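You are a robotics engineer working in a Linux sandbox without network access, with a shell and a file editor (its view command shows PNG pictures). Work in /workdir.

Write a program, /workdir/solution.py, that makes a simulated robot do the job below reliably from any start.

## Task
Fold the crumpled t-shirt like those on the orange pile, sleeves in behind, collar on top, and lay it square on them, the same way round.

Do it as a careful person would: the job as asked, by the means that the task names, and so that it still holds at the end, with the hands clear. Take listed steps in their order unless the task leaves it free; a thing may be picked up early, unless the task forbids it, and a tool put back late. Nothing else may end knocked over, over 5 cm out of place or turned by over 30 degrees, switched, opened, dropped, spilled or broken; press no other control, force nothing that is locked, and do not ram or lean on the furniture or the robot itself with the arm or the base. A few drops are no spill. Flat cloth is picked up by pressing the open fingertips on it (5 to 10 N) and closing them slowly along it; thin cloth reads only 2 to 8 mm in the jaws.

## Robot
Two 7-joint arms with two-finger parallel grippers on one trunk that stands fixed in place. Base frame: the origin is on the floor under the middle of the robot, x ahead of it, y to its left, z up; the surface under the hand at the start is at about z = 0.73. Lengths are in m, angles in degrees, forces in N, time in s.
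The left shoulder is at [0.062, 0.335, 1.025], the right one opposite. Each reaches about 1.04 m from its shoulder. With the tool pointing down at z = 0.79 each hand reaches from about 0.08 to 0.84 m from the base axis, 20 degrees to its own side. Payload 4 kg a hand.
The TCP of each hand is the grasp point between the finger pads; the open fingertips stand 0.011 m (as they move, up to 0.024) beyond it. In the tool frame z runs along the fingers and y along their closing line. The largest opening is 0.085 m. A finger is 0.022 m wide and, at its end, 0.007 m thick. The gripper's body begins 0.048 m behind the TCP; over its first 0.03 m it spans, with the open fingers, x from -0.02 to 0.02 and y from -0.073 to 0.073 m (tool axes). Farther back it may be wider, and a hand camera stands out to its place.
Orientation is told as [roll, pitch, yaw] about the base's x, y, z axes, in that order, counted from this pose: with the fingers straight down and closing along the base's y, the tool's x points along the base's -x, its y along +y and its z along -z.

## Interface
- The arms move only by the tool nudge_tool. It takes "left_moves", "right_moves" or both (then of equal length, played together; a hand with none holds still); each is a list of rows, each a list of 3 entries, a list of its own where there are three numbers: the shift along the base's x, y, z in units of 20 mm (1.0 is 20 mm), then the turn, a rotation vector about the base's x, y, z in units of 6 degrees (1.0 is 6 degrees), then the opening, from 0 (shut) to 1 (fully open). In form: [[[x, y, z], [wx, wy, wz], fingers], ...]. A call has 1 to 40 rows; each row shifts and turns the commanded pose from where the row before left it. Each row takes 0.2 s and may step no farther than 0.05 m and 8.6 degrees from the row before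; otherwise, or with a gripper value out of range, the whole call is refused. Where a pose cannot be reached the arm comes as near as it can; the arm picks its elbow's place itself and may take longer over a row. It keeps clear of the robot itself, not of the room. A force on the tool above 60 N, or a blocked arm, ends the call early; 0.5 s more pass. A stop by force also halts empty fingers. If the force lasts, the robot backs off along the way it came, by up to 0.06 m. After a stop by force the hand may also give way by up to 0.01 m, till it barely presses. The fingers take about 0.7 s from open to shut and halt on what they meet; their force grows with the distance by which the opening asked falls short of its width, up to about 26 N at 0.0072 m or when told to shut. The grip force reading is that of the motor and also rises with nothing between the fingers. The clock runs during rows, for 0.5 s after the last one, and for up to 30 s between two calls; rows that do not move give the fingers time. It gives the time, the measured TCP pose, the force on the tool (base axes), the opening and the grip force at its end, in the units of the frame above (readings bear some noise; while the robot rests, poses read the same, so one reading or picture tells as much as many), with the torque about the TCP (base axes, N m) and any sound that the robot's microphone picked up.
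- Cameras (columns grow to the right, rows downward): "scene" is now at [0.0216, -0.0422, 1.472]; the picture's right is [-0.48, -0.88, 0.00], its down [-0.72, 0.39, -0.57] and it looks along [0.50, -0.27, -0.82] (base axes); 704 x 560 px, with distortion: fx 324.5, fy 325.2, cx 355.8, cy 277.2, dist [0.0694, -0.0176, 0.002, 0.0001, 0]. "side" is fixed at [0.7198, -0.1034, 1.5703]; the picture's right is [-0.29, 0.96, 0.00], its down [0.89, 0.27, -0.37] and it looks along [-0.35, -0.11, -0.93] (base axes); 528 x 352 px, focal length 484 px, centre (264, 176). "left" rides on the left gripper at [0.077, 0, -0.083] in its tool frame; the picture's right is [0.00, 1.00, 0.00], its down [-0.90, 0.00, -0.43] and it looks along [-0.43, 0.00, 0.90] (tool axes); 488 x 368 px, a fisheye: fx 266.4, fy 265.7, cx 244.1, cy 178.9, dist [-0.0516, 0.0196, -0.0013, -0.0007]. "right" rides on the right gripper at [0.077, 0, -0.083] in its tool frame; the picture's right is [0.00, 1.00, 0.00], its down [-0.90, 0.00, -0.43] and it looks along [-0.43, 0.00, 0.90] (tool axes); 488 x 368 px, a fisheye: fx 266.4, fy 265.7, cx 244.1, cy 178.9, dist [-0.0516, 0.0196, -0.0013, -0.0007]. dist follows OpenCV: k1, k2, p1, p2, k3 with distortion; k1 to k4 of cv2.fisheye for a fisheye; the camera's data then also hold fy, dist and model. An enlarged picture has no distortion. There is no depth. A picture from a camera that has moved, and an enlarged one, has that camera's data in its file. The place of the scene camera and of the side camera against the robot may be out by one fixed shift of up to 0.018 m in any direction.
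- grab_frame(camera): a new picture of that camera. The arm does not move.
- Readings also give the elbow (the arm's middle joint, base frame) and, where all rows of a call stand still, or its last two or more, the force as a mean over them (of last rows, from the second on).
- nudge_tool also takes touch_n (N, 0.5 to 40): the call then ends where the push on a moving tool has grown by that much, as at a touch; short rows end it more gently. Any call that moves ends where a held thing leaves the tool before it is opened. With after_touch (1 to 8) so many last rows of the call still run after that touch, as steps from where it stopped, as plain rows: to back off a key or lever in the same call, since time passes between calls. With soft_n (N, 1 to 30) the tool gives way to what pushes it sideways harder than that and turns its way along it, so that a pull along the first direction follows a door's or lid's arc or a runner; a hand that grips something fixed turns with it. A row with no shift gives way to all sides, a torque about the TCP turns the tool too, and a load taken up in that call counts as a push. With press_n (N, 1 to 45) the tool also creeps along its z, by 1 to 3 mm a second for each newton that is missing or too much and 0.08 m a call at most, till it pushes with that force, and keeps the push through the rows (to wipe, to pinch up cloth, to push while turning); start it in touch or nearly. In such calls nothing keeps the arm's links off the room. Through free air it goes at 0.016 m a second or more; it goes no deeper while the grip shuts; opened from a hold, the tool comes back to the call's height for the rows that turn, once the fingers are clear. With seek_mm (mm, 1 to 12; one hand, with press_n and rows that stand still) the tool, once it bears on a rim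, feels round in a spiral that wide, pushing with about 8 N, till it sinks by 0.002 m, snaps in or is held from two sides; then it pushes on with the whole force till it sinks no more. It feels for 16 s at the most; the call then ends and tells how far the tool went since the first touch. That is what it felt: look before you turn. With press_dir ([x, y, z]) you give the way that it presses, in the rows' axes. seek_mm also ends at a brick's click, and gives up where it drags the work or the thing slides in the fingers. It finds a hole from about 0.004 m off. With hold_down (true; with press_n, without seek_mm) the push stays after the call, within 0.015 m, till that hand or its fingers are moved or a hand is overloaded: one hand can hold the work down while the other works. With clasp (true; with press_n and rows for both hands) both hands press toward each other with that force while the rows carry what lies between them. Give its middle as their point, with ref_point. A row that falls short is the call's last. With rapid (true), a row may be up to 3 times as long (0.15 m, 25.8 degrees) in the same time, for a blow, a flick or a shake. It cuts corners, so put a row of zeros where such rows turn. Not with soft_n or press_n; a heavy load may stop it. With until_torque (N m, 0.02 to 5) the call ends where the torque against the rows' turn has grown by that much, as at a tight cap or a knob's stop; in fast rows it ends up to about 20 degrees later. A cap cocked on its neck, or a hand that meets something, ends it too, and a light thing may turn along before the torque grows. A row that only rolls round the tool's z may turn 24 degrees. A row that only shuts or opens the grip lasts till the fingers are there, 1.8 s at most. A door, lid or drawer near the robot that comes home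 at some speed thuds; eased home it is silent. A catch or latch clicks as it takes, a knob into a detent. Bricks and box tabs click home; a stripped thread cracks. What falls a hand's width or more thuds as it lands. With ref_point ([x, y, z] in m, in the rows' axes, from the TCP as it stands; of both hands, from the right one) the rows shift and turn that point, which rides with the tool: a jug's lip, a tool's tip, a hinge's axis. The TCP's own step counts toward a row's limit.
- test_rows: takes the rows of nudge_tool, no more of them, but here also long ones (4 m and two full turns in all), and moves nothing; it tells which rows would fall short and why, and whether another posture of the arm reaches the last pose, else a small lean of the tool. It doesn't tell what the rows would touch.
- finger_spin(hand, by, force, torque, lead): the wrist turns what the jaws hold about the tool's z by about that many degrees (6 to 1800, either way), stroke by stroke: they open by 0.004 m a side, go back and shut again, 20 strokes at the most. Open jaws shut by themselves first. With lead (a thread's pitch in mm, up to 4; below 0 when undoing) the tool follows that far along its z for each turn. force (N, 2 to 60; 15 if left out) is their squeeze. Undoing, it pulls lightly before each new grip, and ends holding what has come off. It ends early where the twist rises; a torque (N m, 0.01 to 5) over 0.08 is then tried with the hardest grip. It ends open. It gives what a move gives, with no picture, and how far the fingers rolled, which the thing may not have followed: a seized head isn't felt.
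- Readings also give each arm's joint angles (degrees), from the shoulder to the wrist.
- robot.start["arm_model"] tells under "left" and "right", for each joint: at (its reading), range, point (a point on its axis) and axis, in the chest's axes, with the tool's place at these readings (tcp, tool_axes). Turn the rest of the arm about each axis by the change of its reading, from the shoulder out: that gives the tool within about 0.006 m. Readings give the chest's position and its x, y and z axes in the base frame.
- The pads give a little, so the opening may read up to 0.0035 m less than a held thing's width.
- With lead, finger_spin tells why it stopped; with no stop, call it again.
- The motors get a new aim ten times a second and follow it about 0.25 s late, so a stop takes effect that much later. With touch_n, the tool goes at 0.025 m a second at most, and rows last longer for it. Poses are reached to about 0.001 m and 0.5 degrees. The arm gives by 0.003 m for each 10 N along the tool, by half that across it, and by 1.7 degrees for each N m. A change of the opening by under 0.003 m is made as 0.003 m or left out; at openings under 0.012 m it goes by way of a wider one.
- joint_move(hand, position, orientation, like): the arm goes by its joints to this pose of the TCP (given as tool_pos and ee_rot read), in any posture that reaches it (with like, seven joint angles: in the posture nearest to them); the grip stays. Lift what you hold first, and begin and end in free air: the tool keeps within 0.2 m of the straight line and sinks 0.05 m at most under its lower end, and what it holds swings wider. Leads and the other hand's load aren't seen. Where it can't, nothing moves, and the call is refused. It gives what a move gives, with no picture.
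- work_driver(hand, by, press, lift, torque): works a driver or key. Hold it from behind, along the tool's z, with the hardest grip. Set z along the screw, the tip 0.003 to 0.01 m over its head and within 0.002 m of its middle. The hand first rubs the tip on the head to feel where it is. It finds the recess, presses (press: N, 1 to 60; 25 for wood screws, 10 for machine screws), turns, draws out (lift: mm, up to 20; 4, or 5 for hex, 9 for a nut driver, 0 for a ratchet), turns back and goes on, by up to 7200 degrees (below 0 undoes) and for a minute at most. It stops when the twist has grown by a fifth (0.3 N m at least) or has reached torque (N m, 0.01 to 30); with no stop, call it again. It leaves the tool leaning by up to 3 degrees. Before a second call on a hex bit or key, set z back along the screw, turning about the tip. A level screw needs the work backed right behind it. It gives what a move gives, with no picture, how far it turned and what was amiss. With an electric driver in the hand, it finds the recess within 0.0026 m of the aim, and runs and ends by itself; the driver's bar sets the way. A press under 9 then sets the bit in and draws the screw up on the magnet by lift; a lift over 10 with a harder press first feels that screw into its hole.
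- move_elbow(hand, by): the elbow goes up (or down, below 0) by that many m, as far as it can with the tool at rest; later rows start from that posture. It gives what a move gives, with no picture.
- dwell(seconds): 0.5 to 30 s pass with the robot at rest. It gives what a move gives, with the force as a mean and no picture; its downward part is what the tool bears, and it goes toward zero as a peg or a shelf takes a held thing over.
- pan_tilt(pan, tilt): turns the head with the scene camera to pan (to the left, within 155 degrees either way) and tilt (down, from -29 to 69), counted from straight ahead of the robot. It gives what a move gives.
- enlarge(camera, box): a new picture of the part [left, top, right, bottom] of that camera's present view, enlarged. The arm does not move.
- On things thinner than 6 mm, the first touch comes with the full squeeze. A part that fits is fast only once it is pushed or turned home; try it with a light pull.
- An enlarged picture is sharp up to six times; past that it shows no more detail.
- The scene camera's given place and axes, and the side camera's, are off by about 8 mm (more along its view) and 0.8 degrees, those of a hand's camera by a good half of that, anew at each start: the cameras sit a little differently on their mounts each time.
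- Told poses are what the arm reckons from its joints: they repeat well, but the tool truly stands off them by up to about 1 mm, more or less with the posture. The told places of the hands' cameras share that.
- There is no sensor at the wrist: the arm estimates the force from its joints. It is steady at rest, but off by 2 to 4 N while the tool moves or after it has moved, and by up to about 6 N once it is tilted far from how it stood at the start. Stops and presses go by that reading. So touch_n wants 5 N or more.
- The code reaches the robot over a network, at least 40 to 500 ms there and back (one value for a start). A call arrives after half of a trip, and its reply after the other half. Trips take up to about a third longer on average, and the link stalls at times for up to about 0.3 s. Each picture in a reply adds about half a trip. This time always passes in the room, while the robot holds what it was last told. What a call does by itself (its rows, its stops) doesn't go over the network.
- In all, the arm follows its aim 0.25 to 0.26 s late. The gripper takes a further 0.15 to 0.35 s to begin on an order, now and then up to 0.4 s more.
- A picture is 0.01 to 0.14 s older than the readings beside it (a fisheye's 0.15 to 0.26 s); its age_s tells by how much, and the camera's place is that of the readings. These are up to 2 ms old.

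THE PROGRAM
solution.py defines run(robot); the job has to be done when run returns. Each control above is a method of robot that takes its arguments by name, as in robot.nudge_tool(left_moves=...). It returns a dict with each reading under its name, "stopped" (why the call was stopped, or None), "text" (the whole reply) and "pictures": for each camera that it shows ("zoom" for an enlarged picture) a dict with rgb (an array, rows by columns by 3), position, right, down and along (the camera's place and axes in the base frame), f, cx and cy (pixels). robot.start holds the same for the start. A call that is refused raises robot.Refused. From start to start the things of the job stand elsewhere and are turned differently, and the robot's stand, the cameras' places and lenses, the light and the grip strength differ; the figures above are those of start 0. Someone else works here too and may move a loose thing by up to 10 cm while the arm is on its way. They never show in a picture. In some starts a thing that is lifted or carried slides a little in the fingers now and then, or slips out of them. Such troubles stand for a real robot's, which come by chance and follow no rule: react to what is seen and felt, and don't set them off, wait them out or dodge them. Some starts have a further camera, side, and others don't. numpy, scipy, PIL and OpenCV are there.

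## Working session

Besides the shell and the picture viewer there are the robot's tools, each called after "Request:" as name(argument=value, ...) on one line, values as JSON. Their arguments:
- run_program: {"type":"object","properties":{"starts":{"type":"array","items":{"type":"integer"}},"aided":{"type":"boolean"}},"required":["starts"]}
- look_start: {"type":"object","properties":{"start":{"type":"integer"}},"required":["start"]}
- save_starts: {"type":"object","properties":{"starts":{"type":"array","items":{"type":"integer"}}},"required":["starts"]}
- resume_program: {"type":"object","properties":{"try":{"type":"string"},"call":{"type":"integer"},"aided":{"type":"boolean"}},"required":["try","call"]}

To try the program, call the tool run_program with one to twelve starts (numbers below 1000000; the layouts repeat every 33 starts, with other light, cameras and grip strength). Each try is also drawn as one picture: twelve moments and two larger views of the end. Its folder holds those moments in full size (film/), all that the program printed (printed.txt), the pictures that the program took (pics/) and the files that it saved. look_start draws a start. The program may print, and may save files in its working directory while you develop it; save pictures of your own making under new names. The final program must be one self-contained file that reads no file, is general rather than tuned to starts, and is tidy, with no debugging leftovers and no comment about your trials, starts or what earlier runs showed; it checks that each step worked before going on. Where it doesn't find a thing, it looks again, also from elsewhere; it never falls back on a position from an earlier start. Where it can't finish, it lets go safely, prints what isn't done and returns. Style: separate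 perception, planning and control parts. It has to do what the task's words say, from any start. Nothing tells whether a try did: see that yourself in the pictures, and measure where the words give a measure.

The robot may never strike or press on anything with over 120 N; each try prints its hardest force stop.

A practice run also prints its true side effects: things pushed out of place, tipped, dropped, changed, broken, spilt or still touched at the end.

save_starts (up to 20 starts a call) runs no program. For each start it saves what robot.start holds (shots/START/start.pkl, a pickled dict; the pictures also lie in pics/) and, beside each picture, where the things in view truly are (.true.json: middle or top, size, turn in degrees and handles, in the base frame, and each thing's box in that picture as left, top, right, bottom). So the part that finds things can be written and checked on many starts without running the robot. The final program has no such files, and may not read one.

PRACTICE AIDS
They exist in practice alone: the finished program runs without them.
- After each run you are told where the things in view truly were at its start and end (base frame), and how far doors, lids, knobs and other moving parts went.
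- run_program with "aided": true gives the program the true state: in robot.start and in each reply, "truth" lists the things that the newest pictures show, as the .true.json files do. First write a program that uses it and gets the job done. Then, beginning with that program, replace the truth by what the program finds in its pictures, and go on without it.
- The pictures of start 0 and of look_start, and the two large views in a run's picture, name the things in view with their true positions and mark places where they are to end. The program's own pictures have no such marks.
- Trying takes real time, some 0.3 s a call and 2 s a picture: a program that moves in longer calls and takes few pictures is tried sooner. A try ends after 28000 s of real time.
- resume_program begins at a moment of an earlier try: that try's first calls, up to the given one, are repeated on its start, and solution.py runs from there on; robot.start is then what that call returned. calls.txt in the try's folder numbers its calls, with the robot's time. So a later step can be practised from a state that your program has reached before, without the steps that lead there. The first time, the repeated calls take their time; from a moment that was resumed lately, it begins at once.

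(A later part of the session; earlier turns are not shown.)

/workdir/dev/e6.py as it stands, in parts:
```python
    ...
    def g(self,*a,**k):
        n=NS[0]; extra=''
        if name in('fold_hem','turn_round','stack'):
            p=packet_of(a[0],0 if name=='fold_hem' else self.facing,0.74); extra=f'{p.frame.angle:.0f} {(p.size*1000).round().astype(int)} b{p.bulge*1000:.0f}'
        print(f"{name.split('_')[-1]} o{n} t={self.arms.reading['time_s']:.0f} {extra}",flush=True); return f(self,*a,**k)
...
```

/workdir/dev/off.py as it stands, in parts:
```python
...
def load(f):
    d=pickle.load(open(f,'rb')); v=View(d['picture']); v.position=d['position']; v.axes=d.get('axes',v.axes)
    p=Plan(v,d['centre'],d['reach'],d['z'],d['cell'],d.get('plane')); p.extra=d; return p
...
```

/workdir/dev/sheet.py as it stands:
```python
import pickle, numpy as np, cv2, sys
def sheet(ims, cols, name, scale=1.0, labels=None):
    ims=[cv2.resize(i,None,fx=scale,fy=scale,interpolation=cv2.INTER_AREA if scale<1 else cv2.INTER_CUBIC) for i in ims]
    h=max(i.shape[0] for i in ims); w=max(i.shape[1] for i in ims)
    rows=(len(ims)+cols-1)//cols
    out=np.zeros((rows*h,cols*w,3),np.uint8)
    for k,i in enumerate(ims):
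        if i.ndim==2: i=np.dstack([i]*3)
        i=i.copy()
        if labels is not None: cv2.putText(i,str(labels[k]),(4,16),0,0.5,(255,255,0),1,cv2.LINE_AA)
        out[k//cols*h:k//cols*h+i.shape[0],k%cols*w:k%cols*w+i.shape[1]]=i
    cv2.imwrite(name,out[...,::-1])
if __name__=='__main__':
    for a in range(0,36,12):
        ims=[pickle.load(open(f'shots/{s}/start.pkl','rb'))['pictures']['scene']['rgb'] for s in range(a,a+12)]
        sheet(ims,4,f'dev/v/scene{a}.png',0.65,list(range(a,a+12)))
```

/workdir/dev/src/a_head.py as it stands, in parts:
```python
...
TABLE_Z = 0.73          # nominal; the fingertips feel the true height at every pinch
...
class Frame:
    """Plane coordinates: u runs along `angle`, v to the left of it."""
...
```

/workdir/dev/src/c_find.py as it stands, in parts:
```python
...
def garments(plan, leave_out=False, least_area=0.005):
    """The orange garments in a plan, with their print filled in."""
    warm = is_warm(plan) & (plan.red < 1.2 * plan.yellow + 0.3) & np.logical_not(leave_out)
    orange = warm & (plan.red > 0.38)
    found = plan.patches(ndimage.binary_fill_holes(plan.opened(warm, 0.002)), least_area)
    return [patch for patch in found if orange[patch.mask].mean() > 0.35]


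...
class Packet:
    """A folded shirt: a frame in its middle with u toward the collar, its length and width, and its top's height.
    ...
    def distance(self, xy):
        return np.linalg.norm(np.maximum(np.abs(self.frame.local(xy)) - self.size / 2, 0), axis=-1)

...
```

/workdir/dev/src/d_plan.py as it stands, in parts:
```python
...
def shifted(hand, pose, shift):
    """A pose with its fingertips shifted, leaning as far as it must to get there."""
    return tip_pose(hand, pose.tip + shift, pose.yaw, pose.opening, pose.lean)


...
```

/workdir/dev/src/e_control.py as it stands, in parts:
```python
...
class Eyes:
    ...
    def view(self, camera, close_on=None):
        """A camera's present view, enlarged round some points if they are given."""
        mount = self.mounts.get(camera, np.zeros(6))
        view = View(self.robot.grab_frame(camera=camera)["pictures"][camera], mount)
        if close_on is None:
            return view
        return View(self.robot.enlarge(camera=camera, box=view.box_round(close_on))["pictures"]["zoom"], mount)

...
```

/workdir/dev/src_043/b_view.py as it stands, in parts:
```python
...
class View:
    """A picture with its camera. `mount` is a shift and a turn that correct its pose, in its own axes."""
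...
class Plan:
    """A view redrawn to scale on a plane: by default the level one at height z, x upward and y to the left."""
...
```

```bash
cd /workdir; cat dev/src/f_job.py
```

```text
# ---------------------------------------------------------------- the job

MOST_STEPS = 60
STEPS_TO_REDO = 16      # a shirt is taken off the pile again only with this many steps in hand
PANS = (-8, -35, 25)    # where the head looks for things, in this order
DRAW = 0.11             # how far beyond the site the shirt is laid, to be drawn back by its hem


class Stage(IntEnum):
    SPREAD, RIGHT_SIDE, LEFT_SIDE, HEM, TURN, STACK = range(6)


class Job:
    """The steps of the job, each of which looks at what the one before it left."""

    def __init__(self, robot):
        self.arms = Arms(robot)
        self.eyes = Eyes(self.arms)
        self.pile = self.site = None
        self.next_end = None    # where an end of the shirt was last laid down
        self.shakes = 0         # how often in a row it has been spread by its shoulders
        self.hangs = 0          # how often in a row it has been spread by a diagonal
        self.facing = 0.0       # about where the collar end of the folded shirt points

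    def survey(self):
        """Finds the pile and a place to work."""
        for hand in HANDS:
            self.arms.follow([{hand: replace(self.arms.pose(hand), position=READY[hand].position)}])
            if not self.arms.swing_to(hand, READY[hand]):
                raise Setback(f"the {hand} arm cannot move")
        self.arms.park()
        for pan in PANS:
            plan = self.eyes.whole_table(pan)
            clothes = garments(plan)
            for garment in sorted(clothes, key=lambda patch: (collar_heading(patch) is None, patch.centre[1])):
                if self.learn_pile(plan.view.shifted(garment.centre, plan.z, TABLE_Z + 0.04)):
                    self.site = choose_site(self.pile, *free_table(plan, clothes))
                    return
            self.arms.park()
        raise Setback("the pile is not in sight")

    def learn_pile(self, near):
        """Looks closely at what lies at a place. If it is the pile, measures it and returns True."""
        z = TABLE_Z + 0.06
        try:
            sun = sun_on(self.eyes.printed_garment(near, z))
            sun = self.eyes.calibrate(at_height(sun.centre, z))
            self.measure_pile(sun[:2], sun[2])
        except Setback as reason:
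            print(f"Looking further, as {reason}.")
            return False
        return True

    def measure_pile(self, near, top):
        garment = self.eyes.printed_garment(near, top - 0.008)
        pile = packet_of(garment, collar_heading(garment), top)
        if not pile.is_tidy:
            raise Setback("no neat pile shows")
        self.pile = pile

    def check_pile(self):
        """Measures the pile once more, as it may have been moved."""
        try:
            self.measure_pile(self.pile.frame.origin, self.pile.top)
        except Setback:
            self.survey()

    def pile_is_covered(self):
        """Whether cloth lies on top of the pile."""
        found = garments(self.eyes.from_above(self.pile.frame.origin, 0.15, self.pile.top + 0.015))
        if not found:
            return False
        garment = min(found, key=lambda patch: length(patch.centre - self.pile.frame.origin))
        return collar_heading(garment) is None or self.eyes.height_of_print(garment) > self.pile.top + 0.01

    def shirt_in(self, plan):
        """The loose shirt in a plan, or None."""
        pile = self.pile.distance(plan.view.shifted(plan.grid, plan.z, self.pile.top)) < 0.012
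        found = garments(plan, pile | (self.pile.distance(plan.grid) < 0.015))
        return max(found, key=lambda patch: patch.area) if found else None

    def find_shirt(self):
        """Roughly where the loose shirt lies on the table, or None."""
        self.arms.park()
        shirts = (self.shirt_in(self.eyes.whole_table(pan)) for pan in PANS)
        return next((shirt.centre for shirt in shirts if shirt), None)

    def look_at_shirt(self, near, reach, z=TABLE_Z + 0.003):
        """The loose shirt from above, whole."""
        for _ in range(3):
            shirt = self.shirt_in(self.eyes.from_above(near, reach, z))
            if shirt is None:
                break
            if np.abs(shirt.points - near).max() < reach - 0.005:
                return shirt
            near, reach = (shirt.points.min(0) + shirt.points.max(0)) / 2, min(reach + 0.04, 0.25)
        raise Setback("the shirt is not in sight as a whole")

    def look_down(self, uv, reach, z=TABLE_Z + 0.003):
        """Clears the left hand away and looks at a place of the site."""
        self.arms.park(["left"])
        return self.look_at_shirt(self.site.world(uv), reach, z)

    def look_anew(self):
        """Searches for the loose shirt. If it lies on the pile or against it, takes it away from there."""
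        near = self.find_shirt()
        if near is None:
            if not self.pile_is_covered():
                raise Setback("the shirt is nowhere in sight")
            return self.spread_diagonal(Spot(self.pile.frame.world((0.03, 0)), 180, z=self.pile.top + 0.008))
        shirt = self.look_at_shirt(near, 0.16)
        if self.pile.distance(shirt.points).min() < 0.03:
            return self.spread_diagonal(end_spot(shirt, shirt.farthest(self.pile.corner(0, -1))))
        return shirt

    def hang_up(self, spot):
        """Lifts the shirt clear of the table by one spot. Gives the place and the yaw of the hand."""
        self.arms.pinch({"right": spot})
        hook = at_height(self.site.world((0.1, -0.14)), TABLE_Z + 0.55)
        yaw = easy_yaw("right", hook) + 45
        self.arms.carry([{"right": tip_pose("right", at_height(spot.xy, spot.z + 0.12), spot.yaw, 0.0)},
                         {"right": tip_pose("right", at_height((spot.xy + hook[:2]) / 2, spot.z + 0.36), yaw, 0.0)},
                         {"right": tip_pose("right", hook, yaw, 0.0)}], stride=0.045)
        return hook, yaw

    def sight_lowest(self, hook, yaw):
        """Turns the hanging shirt. The rays to its lowest tip and to the cloth above that, turned back to yaw 0."""
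        self.arms.carry([{"right": tip_pose("right", hook, yaw, 0.0)}])
        view = self.eyes.view("left")
        upright = [[0, hook[1], 0], [0, 0, 1], [1, 0, 0]]
        seen = lowest_tip(Plan(view, (TABLE_Z + 0.29, hook[0]), 0.2, cell=0.0015, plane=upright))
        if seen is None:
            raise Setback("no shirt hangs from the right hand")
        return [turned(np.array([view.position, point]), hook, -yaw) for point in seen]

    def take_lowest(self, hook, yaw):
        """Turns the shirt's lowest tip toward the left hand and takes it. Gives the length between the hands."""
        self.arms.follow([{"left": tip_pose("left", hook + [-0.05, 0.32, -0.33], 230, 1.0, (0, -25))}])
        middle = easy_yaw("right", hook)
        for deeper in (0.0, 0.01):
            self.arms.go({"left": tip_pose("left", hook + [0, 0.19, -0.385], 270, 1.0, (0, -65))})
            sights = [self.sight_lowest(hook, yaw), self.sight_lowest(hook, yaw - np.copysign(90, yaw - middle))]
            tip, bulk = (crossing(rays) for rays in zip(*sights))
            yaw = middle + np.clip(wrap(90 - heading(tip - bulk) - middle), -135, 135)
            eye, seen = self.sight_lowest(hook, yaw)[0]
            tip = eye + (seen - eye) * ((tip - eye) @ (seen - eye)) / length(seen - eye) ** 2
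            place = turned(tip, hook, yaw) + [0, -0.015 - deeper, 0.008 + deeper]
            if self.arms.grasp("left", tip_pose("left", place, 270, 1.0, (0, -65))):
                return length(self.arms.pose("left").position - hook)
        raise Setback("the left hand misses the shirt's lowest tip")

    def spread_diagonal(self, spot):
        """Hangs the shirt by one spot, takes its far end too, and lays it out between them."""
        self.next_end = None
        hook, yaw = self.hang_up(spot)
        span = self.take_lowest(hook, yaw)
        grips = {"left": (270, (0, -25)), "right": (200, (0, 0))}
        left, right = (self.arms.pose(hand).tip for hand in HANDS)
        yaw = (self.arms.pose("right").yaw + 200) / 2
        halfway = {"left": tip_pose("left", left + [0.05, 0.13, 0.09], 270, 0.0, (0, -45)),
                   "right": tip_pose("right", right + [0.05, -0.03, -0.1], yaw, 0.0)}
        stations = laying(self.site.world((0.34, 0)), self.site.world((0.05, 0)), 0.27, TABLE_Z + 0.012)
        self.arms.carry([halfway] + [pair(Frame(place, 0), z, span, grips) for place, z in stations], stride=0.045)
        self.next_end = self.arms.pose("right" if span > 0.345 else "left").tip[:2]
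        self.arms.release(HANDS, (-0.02, 0))
        return self.look_down((0.16, 0), 0.24)

    def spread_by_shoulders(self, holds):
        """Lifts the shirt by both shoulders, lets it hang open and draws it out beyond the site, collar last."""
        self.next_end = None
        (left, left_uv), (right, right_uv) = holds["left"], holds["right"]
        middle, angle = (left + right) / 2, wrap(heading(left - right) - 90)
        yaws = {hand: nearest_yaw(hand, holds[hand][0], 90 + angle / 2) - angle / 2 for hand in HANDS}
        self.arms.pinch({hand: Spot(holds[hand][0], yaws[hand] + angle) for hand in HANDS})
        (depth, v), span = (left_uv + right_uv) / 2, length(left_uv - right_uv)
        last_angle, grips = wrap(heading(left_uv - right_uv) - 90), {hand: (yaws[hand], (0, 0)) for hand in HANDS}
        stations = laying(self.site.world((DRAW - 0.05, v)), self.site.world((DRAW + depth, v)), depth + 0.015,
                          TABLE_Z + 0.014)
        self.arms.carry([pair(Frame(middle, angle), TABLE_Z + 0.07, length(left - right), grips),
                         pair(Frame((middle + stations[0][0]) / 2, angle / 2), TABLE_Z + 0.24, span, grips)]
                        + [pair(Frame(place, last_angle), z, span, grips) for place, z in stations])
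        self.arms.release(HANDS, (0.03, 0))
        return self.look_down((DRAW + 0.16, 0), 0.24)

    def draw_by_hem(self, layout):
        """Draws the shirt onto the site by its hem, which unrolls a tucked collar and takes out pleats."""
        frame, spots, ends = layout.frame, {}, {}
        for hand, side in SIDE.items():
            place = layout.inside_edge((0, side * 0.095), np.array([1.0, 0]), 0.022)
            spots[hand], ends[hand] = Spot(place, 180 + frame.angle, opening=0.25), self.site.world(frame.local(place))
        self.arms.slide(spots, ends)
        return self.look_down((0.17, 0), 0.24)

    def spread(self, shirt):
        """One step toward a shirt that lies flat on its face."""
        layout, face_up = fit_pattern(shirt), sun_on(shirt) is not None
        if (not face_up and layout.shows_hem(1) and layout.shows_hem(-1) and abs(wrap(layout.frame.angle)) < 20
                and self.site.local(layout.frame.origin)[0] > DRAW / 2):
            return self.draw_by_hem(layout)
        holds = None if face_up and layout.half_shown(1) > 0.85 else upper_holds(layout, self.shakes == 1)
        if holds and self.shakes < (1 if face_up else 3):
            self.shakes, self.hangs = self.shakes + 1, 0
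            return self.spread_by_shoulders(holds)
        self.shakes, self.hangs = 0, self.hangs + 1
        spot = hanging_spot(layout, self.next_end)
        if self.hangs % 3 == 0:
            spot = end_spot(shirt, shirt.farthest(spot.xy))
        return self.spread_diagonal(spot)

    def fold_side(self, shirt, hand):
        """Folds a side and its sleeve onto the back: `hand` takes the cuff, the other one the hem's corner.
        The second crease makes up for the first. The hands stop short by what the pinches have gathered."""
        layout, side, other = fit_pattern(shirt), SIDE[hand], HANDS[1 - HANDS.index(hand)]
        frame, inward = layout.frame, np.array([0.0, -side])
        cuff = layout.inside_edge(CUFF_MIDDLE * [1, side], inward, 0.011)
        seam = frame.local(layout.inside_edge((0.06, side * HEM_CORNER[1]), inward, 0.011))[1]
        corner = layout.inside_edge((0, seam), np.array([1.0, 0]), 0.016)
        spots = {hand: Spot(cuff, 180 + frame.angle), other: Spot(corner, 180 + frame.angle, 12 * frame.axes[0])}
        creases = (self.pile.size[1] - np.array([0.014, 0.018])) / 2
        if hand == "left":
            creases += np.clip(creases + borders(shirt, frame, [0.25, 0.05])[0], -0.01, 0.01)
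        travel = {hand: 2 * (side * frame.local(cuff)[1] - creases[0]) - 0.037,
                  other: 2 * (HEM_CORNER[1] - creases[1]) - 0.05}
        ends = {name: spot.xy + travel[name] * inward @ frame.axes for name, spot in spots.items()}
        self.arms.pinch(spots)
        self.arms.carry(folding(spots, ends, TABLE_Z + 0.02), stride=0.03)
        self.arms.release(HANDS, 0.02 * inward @ frame.axes, 0.45)
        return self.look_down((0.17, 0), 0.24)

    def fold_hem(self, shirt):
        """Folds the lower half of the strip onto the back."""
        strip = packet_of(shirt, self.site.angle, TABLE_Z)
        layout = Layout(shirt, Frame(strip.corner(-1, 0), strip.frame.angle))
        frame, spots, ends = layout.frame, {}, {}
        for (hand, side), border in zip(SIDE.items(), borders(shirt, frame, [0.03])[::-1, 0]):
            v = side * max(side * border - 0.02, 0.052)
            place = layout.inside_edge((0, v), np.array([1.0, 0]), 0.012)
            spots[hand] = Spot(place, 180 + side * 90 + frame.angle, -side * 15 * frame.axes[1])
            ends[hand] = frame.world((strip.size[0] - 0.028, v))
        self.arms.pinch(spots)
        self.arms.carry(folding(spots, ends, TABLE_Z + 0.03), stride=0.03)
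        self.arms.release(HANDS, 0.02 * frame.axes[0], 0.5)
        self.facing = frame.angle
        return self.look_down((0.25, 0), 0.16, TABLE_Z + 0.012)

    def turn_round(self, shirt):
        """Spins the packet on the table until its collar end is toward the robot."""
        packet = packet_of(shirt, self.facing, TABLE_Z)
        by, hub = wrap(270 - packet.frame.angle) - 90, np.array([0.045 - packet.size[0] / 2, 0])
        place, end = packet.frame.world(hub), self.site.world((0.16, 0) - hub)
        yaw = nearest_yaw("right", place, packet.frame.angle + by / 2) - by / 2
        self.arms.spin(Spot(place, yaw, opening=1.0), end, by + np.copysign(6, by))
        self.facing = packet.frame.angle + by
        return self.look_down((0.16, 0), 0.16, TABLE_Z + 0.012)

    def stack(self, shirt):
        """Lifts the packet by its fold and lays it on the pile, face up."""
        packet = packet_of(shirt, self.facing, TABLE_Z)
        self.check_pile()
        self.arms.aim_camera(READY["right"])
        layout = Layout(shirt, Frame(packet.corner(-1, 0), wrap(packet.frame.angle - 180)))
        span, grips = max(packet.size[1] - 0.04, 0.104), {"left": fold_grip(0, 35), "right": fold_grip(0, 4)}
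        left, right = (layout.inside_edge((0, side * span / 2), np.array([-1.0, 0]), 0.008) for side in (1, -1))
        frame = Frame((left + right) / 2, layout.frame.angle)
        self.arms.pinch({hand: Spot(place, yaw + frame.angle, lean @ frame.axes, 0.45)
                         for place, (hand, (yaw, lean)) in zip((left, right), grips.items())})
        lifting = [pair(Frame(frame.world((u, 0)), frame.angle), TABLE_Z + z, span + 0.003, grips) for u, z in
                   ((0, 0.03), (-0.01, 0.09), (-0.03, 0.145), (-0.05, 0.195), (-0.05, 0.26))]
        steps = stacking(self.pile, span + 0.003)
        self.arms.carry(lifting + steps, stride=[0.03] * len(lifting) + [0.04] + [0.025] * (len(steps) - 1))
        self.arms.release(HANDS, -0.03 * self.pile.frame.axes[0], 0.45)
        self.arms.park(["left"])

    def square_up(self):
        """Strokes the shirt on the pile smooth and into place. True if it is then seen to lie there neatly."""
        for tolerance in (0.008, 0.013, None):
            garment = self.eyes.printed_garment(self.pile.frame.origin, self.pile.top + 0.015)
            lie = lie_of(garment, self.pile)
            if tolerance is None or lie.misfit > 0.06 or (lie.is_neat and lie.misfit < tolerance):
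                break
            place, end = stroke(lie)
            self.arms.spin(Spot(place, 180, opening=1.0, z=self.pile.top + 0.008), end,
                           wrap(lie.goal.angle - lie.frame.angle))
        return lie.is_neat and 0.01 < self.eyes.height_of_print(garment) - self.pile.top < 0.045

    def is_ready_for(self, stage, shirt):
        """Whether the shirt lies as it has to for a stage of the work.
        It is folded narrower than the pile, as it widens a little while it hangs."""
        width = self.pile.size[1] - 0.01
        if stage == Stage.SPREAD:
            return True
        if collar_heading(shirt) is not None:
            return False
        if stage in (Stage.RIGHT_SIDE, Stage.LEFT_SIDE):
            layout = fit_pattern(shirt)
            placed = abs(wrap(layout.frame.angle)) < 15 and length(layout.frame.origin - self.site.origin) < DRAW / 2
            right = layout.is_flat(-1) if stage == Stage.RIGHT_SIDE else layout.is_folded(-1, width / 2)
            return placed and right and layout.is_flat(1)
        packet = packet_of(shirt, self.site.angle if stage == Stage.HEM else self.facing, TABLE_Z)
        if stage == Stage.STACK and abs(wrap(packet.frame.angle - 180)) > 22:
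            return False
        size = [PATTERN[:, 0].max() + 0.012, width - 0.001] if stage == Stage.HEM else \
            [self.pile.size[0] + 0.008, width + 0.003]
        return packet.is_tidy and bool(np.all(np.abs(packet.size - size) < [0.022, 0.012]))

    def let_go(self):
        """Frees the hands without dropping the shirt: what hangs is laid down on the site first."""
        shut = [hand for hand in HANDS if self.arms.opening[hand] == 0]
        carriers = [hand for hand in shut if self.arms.holding(hand) and self.arms.pose(hand).tip[2] > TABLE_Z + 0.05]
        carrier = carriers[-1] if carriers else None
        if others := [hand for hand in shut if hand != carrier]:
            self.arms.release(others)
        if carrier:
            self.arms.park([hand for hand in HANDS if hand != carrier])
            stations = laying(self.site.world((0.3, 0)), self.site.world((0.05, 0)),
                              self.arms.pose(carrier).tip[2] - TABLE_Z, TABLE_Z + 0.03)
            self.arms.follow([{carrier: tip_pose(carrier, at_height(xy, z), 180, 0.0)} for xy, z in stations[1:]])
            self.next_end = self.arms.pose(carrier).tip[:2]
            self.arms.release([carrier])

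    def work(self):
        """Goes through the stages. One that miscarries is done again, or the shirt is spread out anew.
        True once the shirt has been seen to lie square on the pile."""
        steps = {Stage.SPREAD: self.spread, Stage.RIGHT_SIDE: lambda shirt: self.fold_side(shirt, "right"),
                 Stage.LEFT_SIDE: lambda shirt: self.fold_side(shirt, "left"), Stage.HEM: self.fold_hem,
                 Stage.TURN: self.turn_round, Stage.STACK: self.stack}
        stage, shirt = Stage.SPREAD, None
        for steps_left in range(MOST_STEPS, 0, -1):
            try:
                self.let_go()
                if self.site is None:
                    self.survey()
                shirt = shirt or self.look_anew()
                stage = next(candidate for candidate in (min(stage + 1, Stage.STACK), stage, Stage.SPREAD)
                             if self.is_ready_for(candidate, shirt))
                shirt = steps[stage](shirt)
                if stage == Stage.STACK:
                    neat = self.square_up()
                    if neat or steps_left < STEPS_TO_REDO:
                        return neat
                    raise Setback("the shirt does not lie neatly on the pile")
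            except Setback as reason:
                print(f"Trying again, as {reason}.")
                shirt = None
        return False

    def leave(self):
        """Ends with the hands empty and clear of everything."""
        try:
            self.let_go()
            self.arms.park()
        except Setback as reason:
            print(f"The hands are not parked, as {reason}.")
```

```bash
cd /workdir; cat dev/dbg.py; ls runs/044_start250 | head -80 | tr '\n' ' '; echo; grep -n "" runs/044_start250/calls.txt | awk -F: '{print}' | sed -n '1,400p' | cut -c1-200 | awk '{ if ($0 ~ /3[5-9][0-9]\.[0-9]|4[0-3][0-9]\.[0-9]/) print }' | head -70
```

```text
import pickle, time
T0=[time.time()]
def grid(plan,marks=()):
    im=plan.rgb.copy(); H,W=im.shape[:2]
    for k in range(-30,30):
        v=k*0.05; r,c=np.round(plan.cells([v,v])).astype(int)
        if 0<=r<H: cv2.putText(im,f'{v:.2f}',(2,r+4),0,0.4,(255,255,0),1); im[r,40::10]=(255,255,255)
        if 0<=c<W: cv2.putText(im,f'{v:.2f}',(c-16,12),0,0.4,(255,255,0),1); im[16::10,c]=(255,255,255)
    for m in marks:
        r,c=plan.cells(m[:2]); cv2.circle(im,(int(c),int(r)),3,(0,255,0),-1)
    return im
NS=[0]
def save(plan,name='',marks=(),**extra):
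    NS[0]+=1; n=f'o_{NS[0]:02d}{name}'
    cv2.imwrite(n+'.png',grid(plan,marks)[...,::-1])
    pickle.dump(dict(picture=plan.view.picture,position=plan.view.position,axes=plan.view.axes,centre=plan.world(np.array(plan.rgb.shape[:2])/2),reach=plan.rgb.shape[0]*plan.cell/2,z=plan.z,cell=plan.cell,plane=plan.plane,**extra),open(n+'.pkl','wb'))
def show(A,tag,hands=HANDS):
    r=A.reading
    print(f"[{tag}] t={r['time_s']} real={time.time()-T0[0]:.0f} {r['stopped'] or ''}",*[f"| {h[0]} {np.round(A.pose(h).tip,3).tolist()} gap {r[h+'_finger_gap']}" for h in hands])
def truth(r,say=True):
    for t in r.get('truth',[]):
        if 'crumpled' in t['name']:
            if say: print('   truth',t['own_corners'],t['neck'],'top',t['top_z'],'open',t['lies_open'])
            return t
Z=np.zeros(2)
def side(A,p,r=0.14,cam='scene'):
    v=View(A.robot.grab_frame(camera=cam)['pictures'][cam])
    A.robot.enlarge(camera=cam,box=v.box_round([np.array(p)+[a,b,c] for a in(-r,r) for b in (-r,r) for c in (-r/2,r/2)]))
_square=Eyes.from_above
def square(self,*a,**k):
    p=_square(self,*a,**k); save(p,'sq'); return p
Eyes.from_above=square
_wt=Eyes.whole_table
def wt(self,*a,**k):
    p=_wt(self,*a,**k); save(p,'scene'); return p
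Eyes.whole_table=wt
_sw=Arms.swing_to
def sw(self,hand,pose,*a):
    ok=_sw(self,hand,pose,*a)
    with open('log.txt','a') as f: f.write(f"{self.reading['time_s']} swing {hand} {ok} L {q(self,'left')} R {q(self)}\n")
    if not ok: print('   swing',hand,ok,self.reading['time_s'],(self.reading['stopped'] or '')[:90])
    return ok
Arms.swing_to=sw
def cheat(J,c=None):
    c=c or max([t['centre'] for t in J.arms.robot.start['truth'] if 'folded' in t['name']],key=lambda c:c[2])
    J.pile=Packet(None,Frame(np.array(c[:2]),0.0),np.array([0.166,0.159]),0.786); J.site=choose_site(J.pile,c[0]-0.355,c[1]+0.725)

_lt=lowest_tip
def lowest_tip(plan):
    r=_lt(plan); save(plan,'hang',[] if r is None else [p[[2,0]] for p in r]); return r
def pk(tag,p):
    print(f'   {tag} at {p.frame.origin.round(3)} ang {p.frame.angle:.1f} size {p.size.round(3)} bulge {p.bulge:.3f}'); return p
def q(A,hand='right'):
    r=A.reading; return f"{np.round(r[hand+'_tool_pos'],2).tolist()} yaw {A.pose(hand).yaw:.0f} q {np.round(r[hand+'_joint angles']).astype(int).tolist()} el {np.round(r[hand+'_elbow'],2).tolist()}"
_play=Arms.play
def play(self,tracks,**o):
    ok=_play(self,tracks,**o); r=self.reading
    miss={h:round(length(self.pose(h).position-t[-1].position),3) for h,t in tracks.items()}
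    with open('log.txt','a') as f: f.write(f"{r['time_s']} {o} {miss} L {q(self,'left')} gap {r['left_finger_gap']} F {r['left_wrist_force']} R {q(self)} gap {r['right_finger_gap']} F {r['right_wrist_force']} {r['stopped'] or ''}\n")
    if not ok: print('   STOP',r['time_s'],r['stopped'][:100])
    elif max(miss.values())>0.015: print('   short',r['time_s'],miss)
    return ok
Arms.play=play
calls.txt film film.png log.txt o_01scene.pkl o_01scene.png o_02sq.pkl o_02sq.png o_03sq.pkl o_03sq.png o_04sq.pkl o_04sq.png o_05scene.pkl o_05scene.png o_06sq.pkl o_06sq.png o_07hang.pkl o_07hang.png o_08hang.pkl o_08hang.png o_09hang.pkl o_09hang.png o_100scene.pkl o_100scene.png o_101scene.pkl o_101scene.png o_102sq.pkl o_102sq.png o_103scene.pkl o_103scene.png o_104scene.pkl o_104scene.png o_105scene.pkl o_105scene.png o_106sq.pkl o_106sq.png o_107scene.pkl o_107scene.png o_108scene.pkl o_108scene.png o_109scene.pkl o_109scene.png o_10hang.pkl o_10hang.png o_110sq.pkl o_110sq.png o_11hang.pkl o_11hang.png o_12hang.pkl o_12hang.png o_13sq.pkl o_13sq.png o_14sq.pkl o_14sq.png o_15sq.pkl o_15sq.png o_16sq.pkl o_16sq.png o_17sq.pkl o_17sq.png o_18sq.pkl o_18sq.png o_19sq.pkl o_19sq.png o_20sq.pkl o_20sq.png o_21sq.pkl o_21sq.png o_22sq.pkl o_22sq.png o_23sq.pkl o_23sq.png o_24scene.pkl o_24scene.png o_25scene.pkl o_25scene.png o_26scene.pkl o_26scene.png o_27scene.pkl o_27scene.png 
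133:133 352.0 s nudge_tool
134:134 360.0 s nudge_tool
135:135 363.5 s nudge_tool
136:136 367.4 s nudge_tool
137:137 372.4 s joint_move
138:138 374.1 s nudge_tool
139:139 374.3 s grab_frame
140:140 374.7 s enlarge
141:141 377.5 s nudge_tool
142:142 379.1 s nudge_tool
143:143 381.9 s nudge_tool
144:144 383.8 s nudge_tool
145:145 386.2 s joint_move
146:146 386.5 s grab_frame
147:147 386.9 s enlarge
148:148 389.7 s nudge_tool
149:149 391.3 s nudge_tool
150:150 393.9 s nudge_tool
151:151 395.8 s nudge_tool
152:152 398.8 s joint_move
153:153 399.0 s grab_frame
154:154 399.5 s enlarge
155:155 403.0 s joint_move
156:156 403.3 s grab_frame
157:157 404.4 s nudge_tool
158:158 409.3 s joint_move
159:159 410.6 s pan_tilt
160:160 410.8 s grab_frame
161:161 412.8 s pan_tilt
162:162 413.0 s grab_frame
163:163 415.4 s pan_tilt
164:164 415.7 s grab_frame
165:165 418.2 s joint_move
166:166 419.2 s nudge_tool
167:167 421.7 s joint_move
168:168 424.0 s nudge_tool
169:169 425.0 s nudge_tool
170:170 426.4 s joint_move
171:171 428.1 s pan_tilt
172:172 428.3 s grab_frame
173:173 430.3 s pan_tilt
174:174 430.6 s grab_frame
175:175 432.9 s pan_tilt
176:176 433.2 s grab_frame
177:177 435.5 s joint_move
178:178 435.8 s grab_frame
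179:179 436.2 s enlarge
180:180 437.4 s nudge_tool
181:181 438.9 s joint_move
```

```bash
cd /workdir; awk '{ print }' runs/044_start250/log.txt | cut -c1-260 | grep -n -E " (39[0-9]|4[0-3][0-9])\.[0-9]" | head -60
```

```text
(no output)
```

```bash
cd /workdir; grep -E "^(39[0-9]|4[0-4][0-9])\.[0-9]" runs/044_start250/log.txt | cut -c1-420; python3 - <<'E'
import cv2,numpy as np,glob
fs=['o_24scene','o_25scene','o_26scene','o_27scene','o_29scene']+[f.split('/')[-1][:-4] for f in glob.glob('runs/044_start250/o_3[0-1]sq.png')]
ims=[cv2.resize(cv2.imread(f'runs/044_start250/{f}.png'),(600,600)) for f in fs if glob.glob(f'runs/044_start250/{f}.png')]
while len(ims)<6: ims.append(ims[0]*0)
cv2.imwrite('dev/v/a.png',np.vstack([np.hstack(ims[:3]),np.hstack(ims[3:6])]));print(fs)
E
```

```text
391.3 {} {'right': 0.001} L [0.27, 0.38, 0.95] yaw 180 q [12, -7, 23, 131, 3, 55, 9] el [0.02, 0.35, 1.44] gap 0.0852 F [0.3, 0.5, 0.4] R [0.61, -0.34, 0.82] yaw 180 q [13, 46, 25, 83, -22, 56, 18] el [0.36, -0.27, 1.31] gap 0.0852 F [1.2, -1.7, 3.0] 
393.9 {'press_n': 4.5} {'right': 0.005} L [0.27, 0.38, 0.95] yaw 180 q [12, -7, 23, 131, 3, 55, 9] el [0.02, 0.35, 1.44] gap 0.0852 F [0.3, 0.3, 0.1] R [0.62, -0.33, 0.82] yaw 185 q [13, 48, 24, 81, -22, 56, 21] el [0.37, -0.26, 1.31] gap 0.0852 F [-0.4, -3.2, 2.0] 
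395.8 {} {'right': 0.002} L [0.27, 0.38, 0.95] yaw 180 q [12, -7, 23, 131, 3, 55, 9] el [0.02, 0.35, 1.44] gap 0.0852 F [0.2, 0.5, 0.5] R [0.62, -0.33, 0.89] yaw 185 q [13, 42, 25, 76, -19, 65, 18] el [0.34, -0.27, 1.33] gap 0.0852 F [0.7, -1.1, 1.6] 
398.8 swing right True L [0.27, 0.38, 0.95] yaw 180 q [12, -7, 23, 131, 3, 55, 9] el [0.02, 0.35, 1.44] R [0.53, -0.34, 1.02] yaw 180 q [23, 12, 30, 101, -10, 52, 10] el [0.15, -0.3, 1.44]
403.0 swing right True L [0.27, 0.38, 0.95] yaw 180 q [12, -7, 23, 131, 3, 55, 9] el [0.02, 0.35, 1.44] R [0.49, -0.24, 1.01] yaw 190 q [59, 18, 33, 103, 25, 58, -30] el [0.13, -0.22, 1.42]
404.4 {} {'left': 0.0} L [0.27, 0.38, 0.95] yaw 180 q [12, -7, 24, 131, 3, 55, 10] el [0.01, 0.35, 1.44] gap 0.0852 F [-0.3, 0.7, 1.0] R [0.49, -0.24, 1.01] yaw 190 q [59, 18, 33, 103, 25, 58, -30] el [0.13, -0.22, 1.42] gap 0.0852 F [2.3, -1.8, 1.8] 
409.3 swing right True L [0.27, 0.38, 0.95] yaw 180 q [12, -7, 24, 131, 3, 55, 10] el [0.01, 0.35, 1.44] R [0.28, -0.33, 0.95] yaw 180 q [-31, -5, -27, 129, -3, 55, 5] el [0.02, -0.32, 1.44]
418.2 swing right False L [0.27, 0.38, 0.95] yaw 180 q [12, -7, 24, 131, 3, 55, 10] el [0.01, 0.35, 1.44] R [0.44, -0.35, 0.98] yaw 178 q [-17, 11, -8, 109, -10, 55, 12] el [0.13, -0.36, 1.44]
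419.2 {} {'right': 0.228} L [0.27, 0.38, 0.95] yaw 180 q [12, -7, 24, 131, 3, 55, 10] el [0.01, 0.35, 1.44] gap 0.0852 F [-0.2, 0.5, 0.8] R [0.44, -0.35, 0.98] yaw 178 q [-17, 11, -8, 109, -10, 55, 12] el [0.13, -0.36, 1.44] gap 0.0852 F [0.5, -0.3, 1.7] stopped in row 2 (right hand): the arm was blocked; the commanded pose is now the measured one
421.7 swing right True L [0.27, 0.38, 0.95] yaw 180 q [12, -7, 24, 131, 3, 55, 10] el [0.01, 0.35, 1.44] R [0.44, -0.2, 0.99] yaw 190 q [16, 16, -4, 98, 1, 66, -10] el [0.17, -0.3, 1.43]
424.0 {} {'right': 0.013} L [0.27, 0.38, 0.95] yaw 180 q [12, -7, 24, 131, 3, 55, 10] el [0.01, 0.35, 1.44] gap 0.0852 F [0.6, 0.2, 0.5] R [0.65, -0.4, 0.97] yaw 181 q [-7, 32, 2, 80, -4, 53, 11] el [0.28, -0.36, 1.38] gap 0.0852 F [0.8, -1.3, 2.0] stopped in row 7 (right hand): the arm was blocked; the commanded pose is now the measured one
425.0 {} {'left': 0.0} L [0.27, 0.38, 0.95] yaw 180 q [12, -7, 24, 131, 3, 55, 10] el [0.01, 0.35, 1.44] gap 0.0852 F [0.4, 0.2, 0.9] R [0.65, -0.4, 0.97] yaw 181 q [-7, 32, 2, 80, -3, 53, 11] el [0.28, -0.36, 1.38] gap 0.0852 F [0.6, -1.7, 2.4] 
426.4 swing right False L [0.27, 0.38, 0.95] yaw 180 q [12, -7, 24, 131, 3, 55, 10] el [0.01, 0.35, 1.44] R [0.63, -0.4, 0.97] yaw 180 q [-7, 30, 1, 84, -4, 53, 11] el [0.27, -0.36, 1.39]
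435.5 swing right True L [0.27, 0.38, 0.95] yaw 180 q [12, -7, 24, 131, 3, 55, 10] el [0.01, 0.35, 1.44] R [0.66, -0.41, 0.97] yaw 180 q [6, 34, 24, 79, -21, 54, 23] el [0.3, -0.31, 1.37]
437.4 {} {'left': 0.0} L [0.27, 0.38, 0.95] yaw 180 q [12, -7, 24, 131, 3, 55, 10] el [0.01, 0.35, 1.44] gap 0.0852 F [0.7, 0.1, 0.3] R [0.66, -0.41, 0.97] yaw 180 q [6, 34, 24, 79, -21, 54, 23] el [0.3, -0.31, 1.37] gap 0.0852 F [-0.4, -0.5, 0.6] 
438.9 swing right False L [0.27, 0.38, 0.95] yaw 180 q [12, -7, 24, 131, 3, 55, 10] el [0.01, 0.35, 1.44] R [0.63, -0.4, 0.96] yaw 178 q [2, 30, 19, 85, -18, 53, 21] el [0.27, -0.33, 1.39]
447.4 swing right True L [0.27, 0.38, 0.95] yaw 180 q [12, -7, 24, 131, 3, 55, 10] el [0.01, 0.35, 1.44] R [0.66, -0.41, 0.97] yaw 180 q [6, 34, 24, 80, -21, 54, 23] el [0.3, -0.31, 1.37]
449.2 {} {'left': 0.0} L [0.27, 0.38, 0.95] yaw 180 q [12, -7, 24, 131, 3, 55, 10] el [0.01, 0.35, 1.44] gap 0.0852 F [1.0, 0.0, 0.2] R [0.66, -0.41, 0.97] yaw 180 q [6, 34, 24, 80, -21, 54, 23] el [0.3, -0.31, 1.37] gap 0.0852 F [0.9, -0.2, 1.3] 
['o_24scene', 'o_25scene', 'o_26scene', 'o_27scene', 'o_29scene', 'o_30sq']
```

View /workdir/dev/v/a.png

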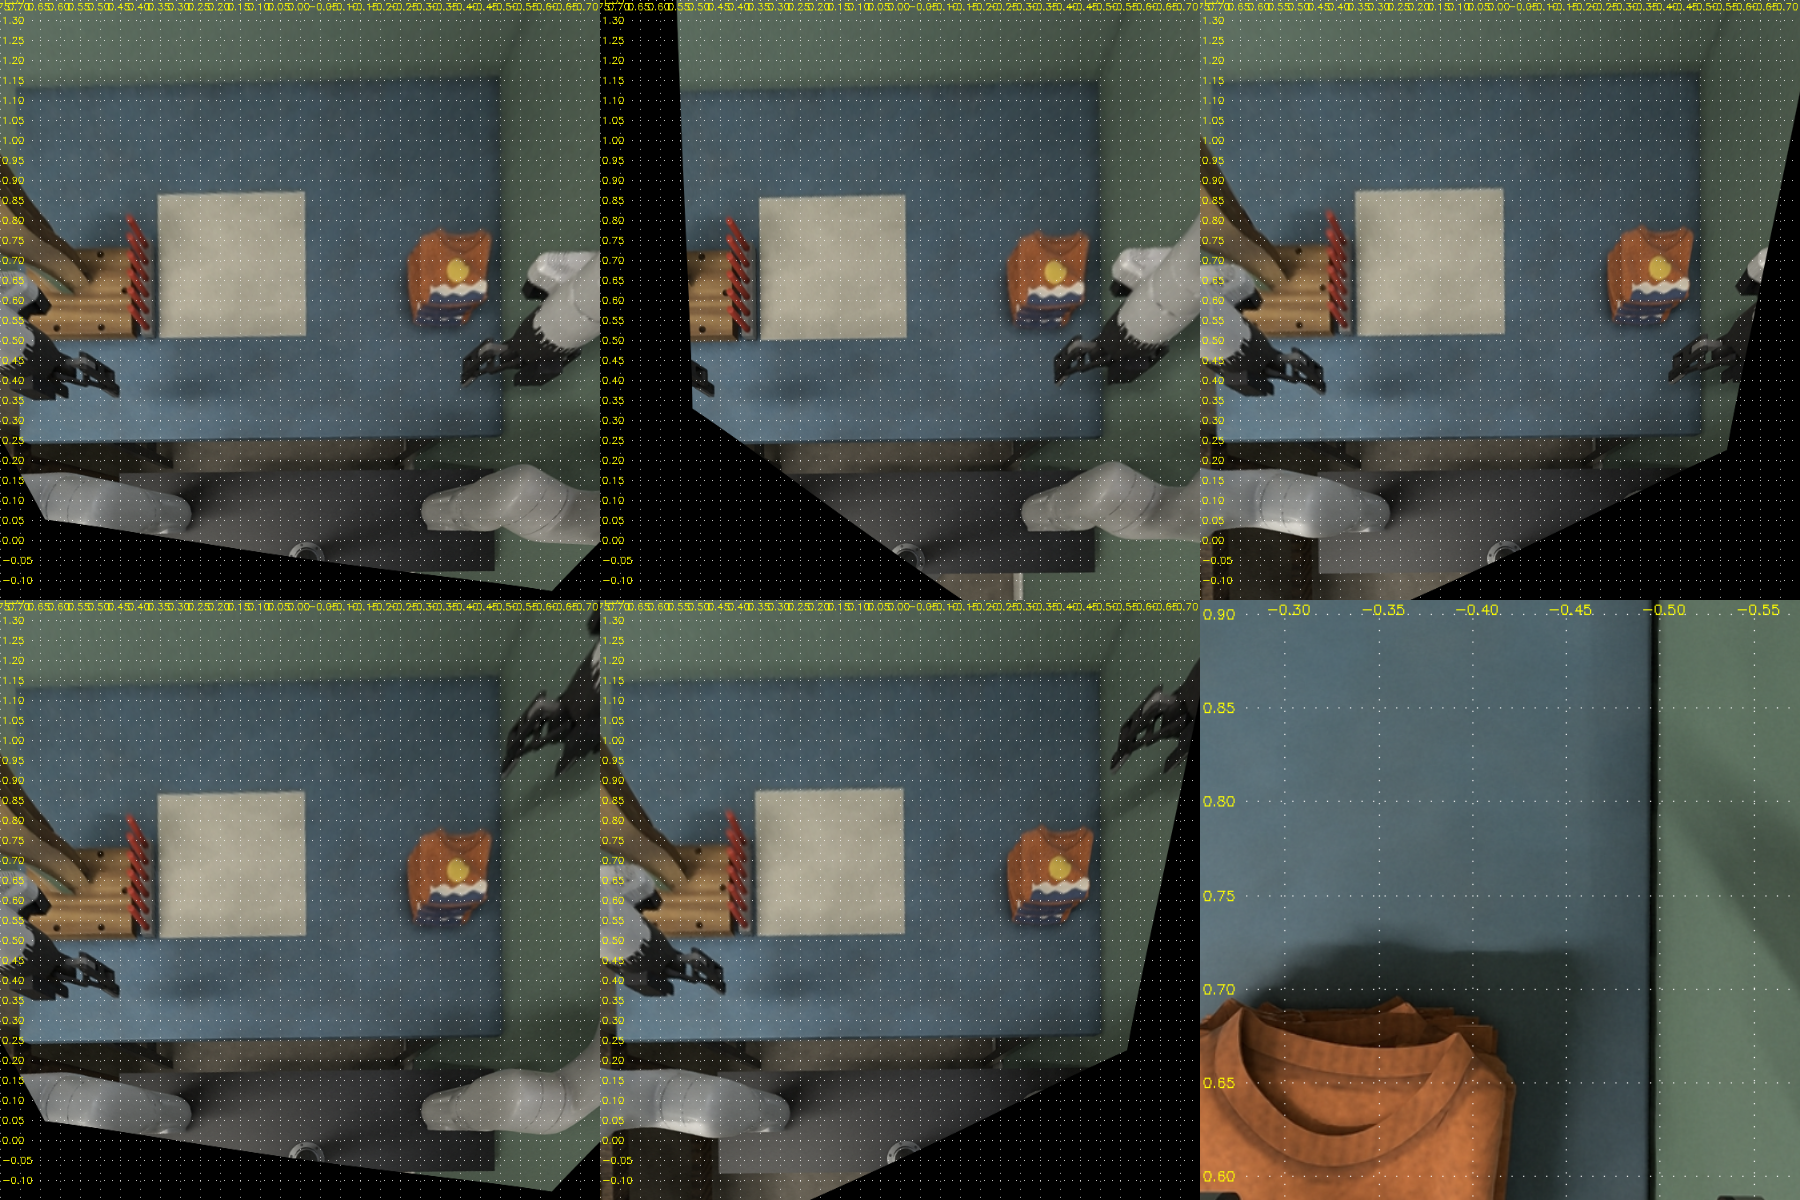

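```bash
cd /workdir; cat dev/off.py | head -30; cat > /tmp/t1.py <<'E'
import sys,pickle,glob,re
exec(open('/workdir/dev/off.py').read())
import numpy as np
for f in ['o_24scene','o_25scene','o_26scene']:
    d=pickle.load(open(f'/workdir/runs/044_start250/{f}.pkl','rb'))
    plan=Plan(View(d['picture']),(0.6,0.0),0.75,TABLE_Z+0.015,0.002)
    P=Packet(None,Frame(np.array([0.61,-0.336]),0.0),np.array([0.166,0.156]),0.787)
    for m,up in ((0.012,0),(0.03,0.02),(0.04,0.02)):
        pile=P.distance(plan.view.shifted(plan.grid,plan.z,P.top+up))<m
        found=garments(plan,pile|(P.distance(plan.grid)<m+0.003),least_area=0.0002)
        print(f,m,[(g.centre.round(2).tolist(),round(g.area,4)) for g in found])
E
python3 /tmp/t1.py
python3 - <<'E'
import re,glob
for d in sorted(glob.glob('/workdir/runs/044_*')):
    ys=[]
    for l in open(d+'/log.txt'):
        m=re.findall(r'el \[([^\]]*)\]',l)
        if len(m)==2: ys.append((float(m[1].split(',')[1]),l.split()[0]))
    print(d[-3:],sorted(ys)[:4])
E
```

```text
import sys,glob,pickle,os
src=''.join(open(f).read() for f in sorted(glob.glob('/workdir/dev/src/*.py')))+open('/workdir/dev/dbg.py').read()
exec(compile(src,'src','exec'),globals())
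sys.path.insert(0,'/workdir/dev')
from sheet import sheet
def load(f):
    d=pickle.load(open(f,'rb')); v=View(d['picture']); v.position=d['position']; v.axes=d.get('axes',v.axes)
    p=Plan(v,d['centre'],d['reach'],d['z'],d['cell'],d.get('plane')); p.extra=d; return p
def draw(im,plan,pts,col,closed=False,th=1):
    cv2.polylines(im,[np.round(plan.cells(np.asarray(pts))[:,::-1]).astype(np.int32)],closed,col,th)
def dot(im,plan,p,col,r=3):
    a,b=plan.cells(p[:2]); cv2.circle(im,(int(b),int(a)),r,col,-1)
o_24scene 0.012 [([0.74, -0.41], 0.005)]
o_24scene 0.03 []
o_24scene 0.04 []
o_25scene 0.012 [([0.73, -0.42], 0.0035)]
o_25scene 0.03 []
o_25scene 0.04 []
o_26scene 0.012 [([0.75, -0.41], 0.0061)]
o_26scene 0.03 []
o_26scene 0.04 []
231 [(-0.36, '291.7'), (-0.36, '617.8'), (-0.34, '106.1'), (-0.34, '109.4')]
238 [(-0.32, '113.2'), (-0.32, '116.1'), (-0.32, '334.5'), (-0.32, '62.2')]
243 [(-0.34, '347.6'), (-0.33, '102.3'), (-0.33, '105.0'), (-0.33, '106.1')]
245 [(-0.34, '31.8'), (-0.34, '358.7'), (-0.34, '360.4'), (-0.32, '26.4')]
250 [(-0.36, '418.2'), (-0.36, '419.2'), (-0.36, '424.0'), (-0.36, '425.0')]
251 [(-0.33, '110.5'), (-0.33, '113.4'), (-0.33, '78.4'), (-0.33, '80.8')]
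254 [(-0.45, '310.4'), (-0.45, '654.3'), (-0.38, '374.3'), (-0.38, '377.8')]
255 [(-0.34, '1.8'), (-0.34, '11.7'), (-0.33, '113.4'), (-0.33, '116.4')]
```

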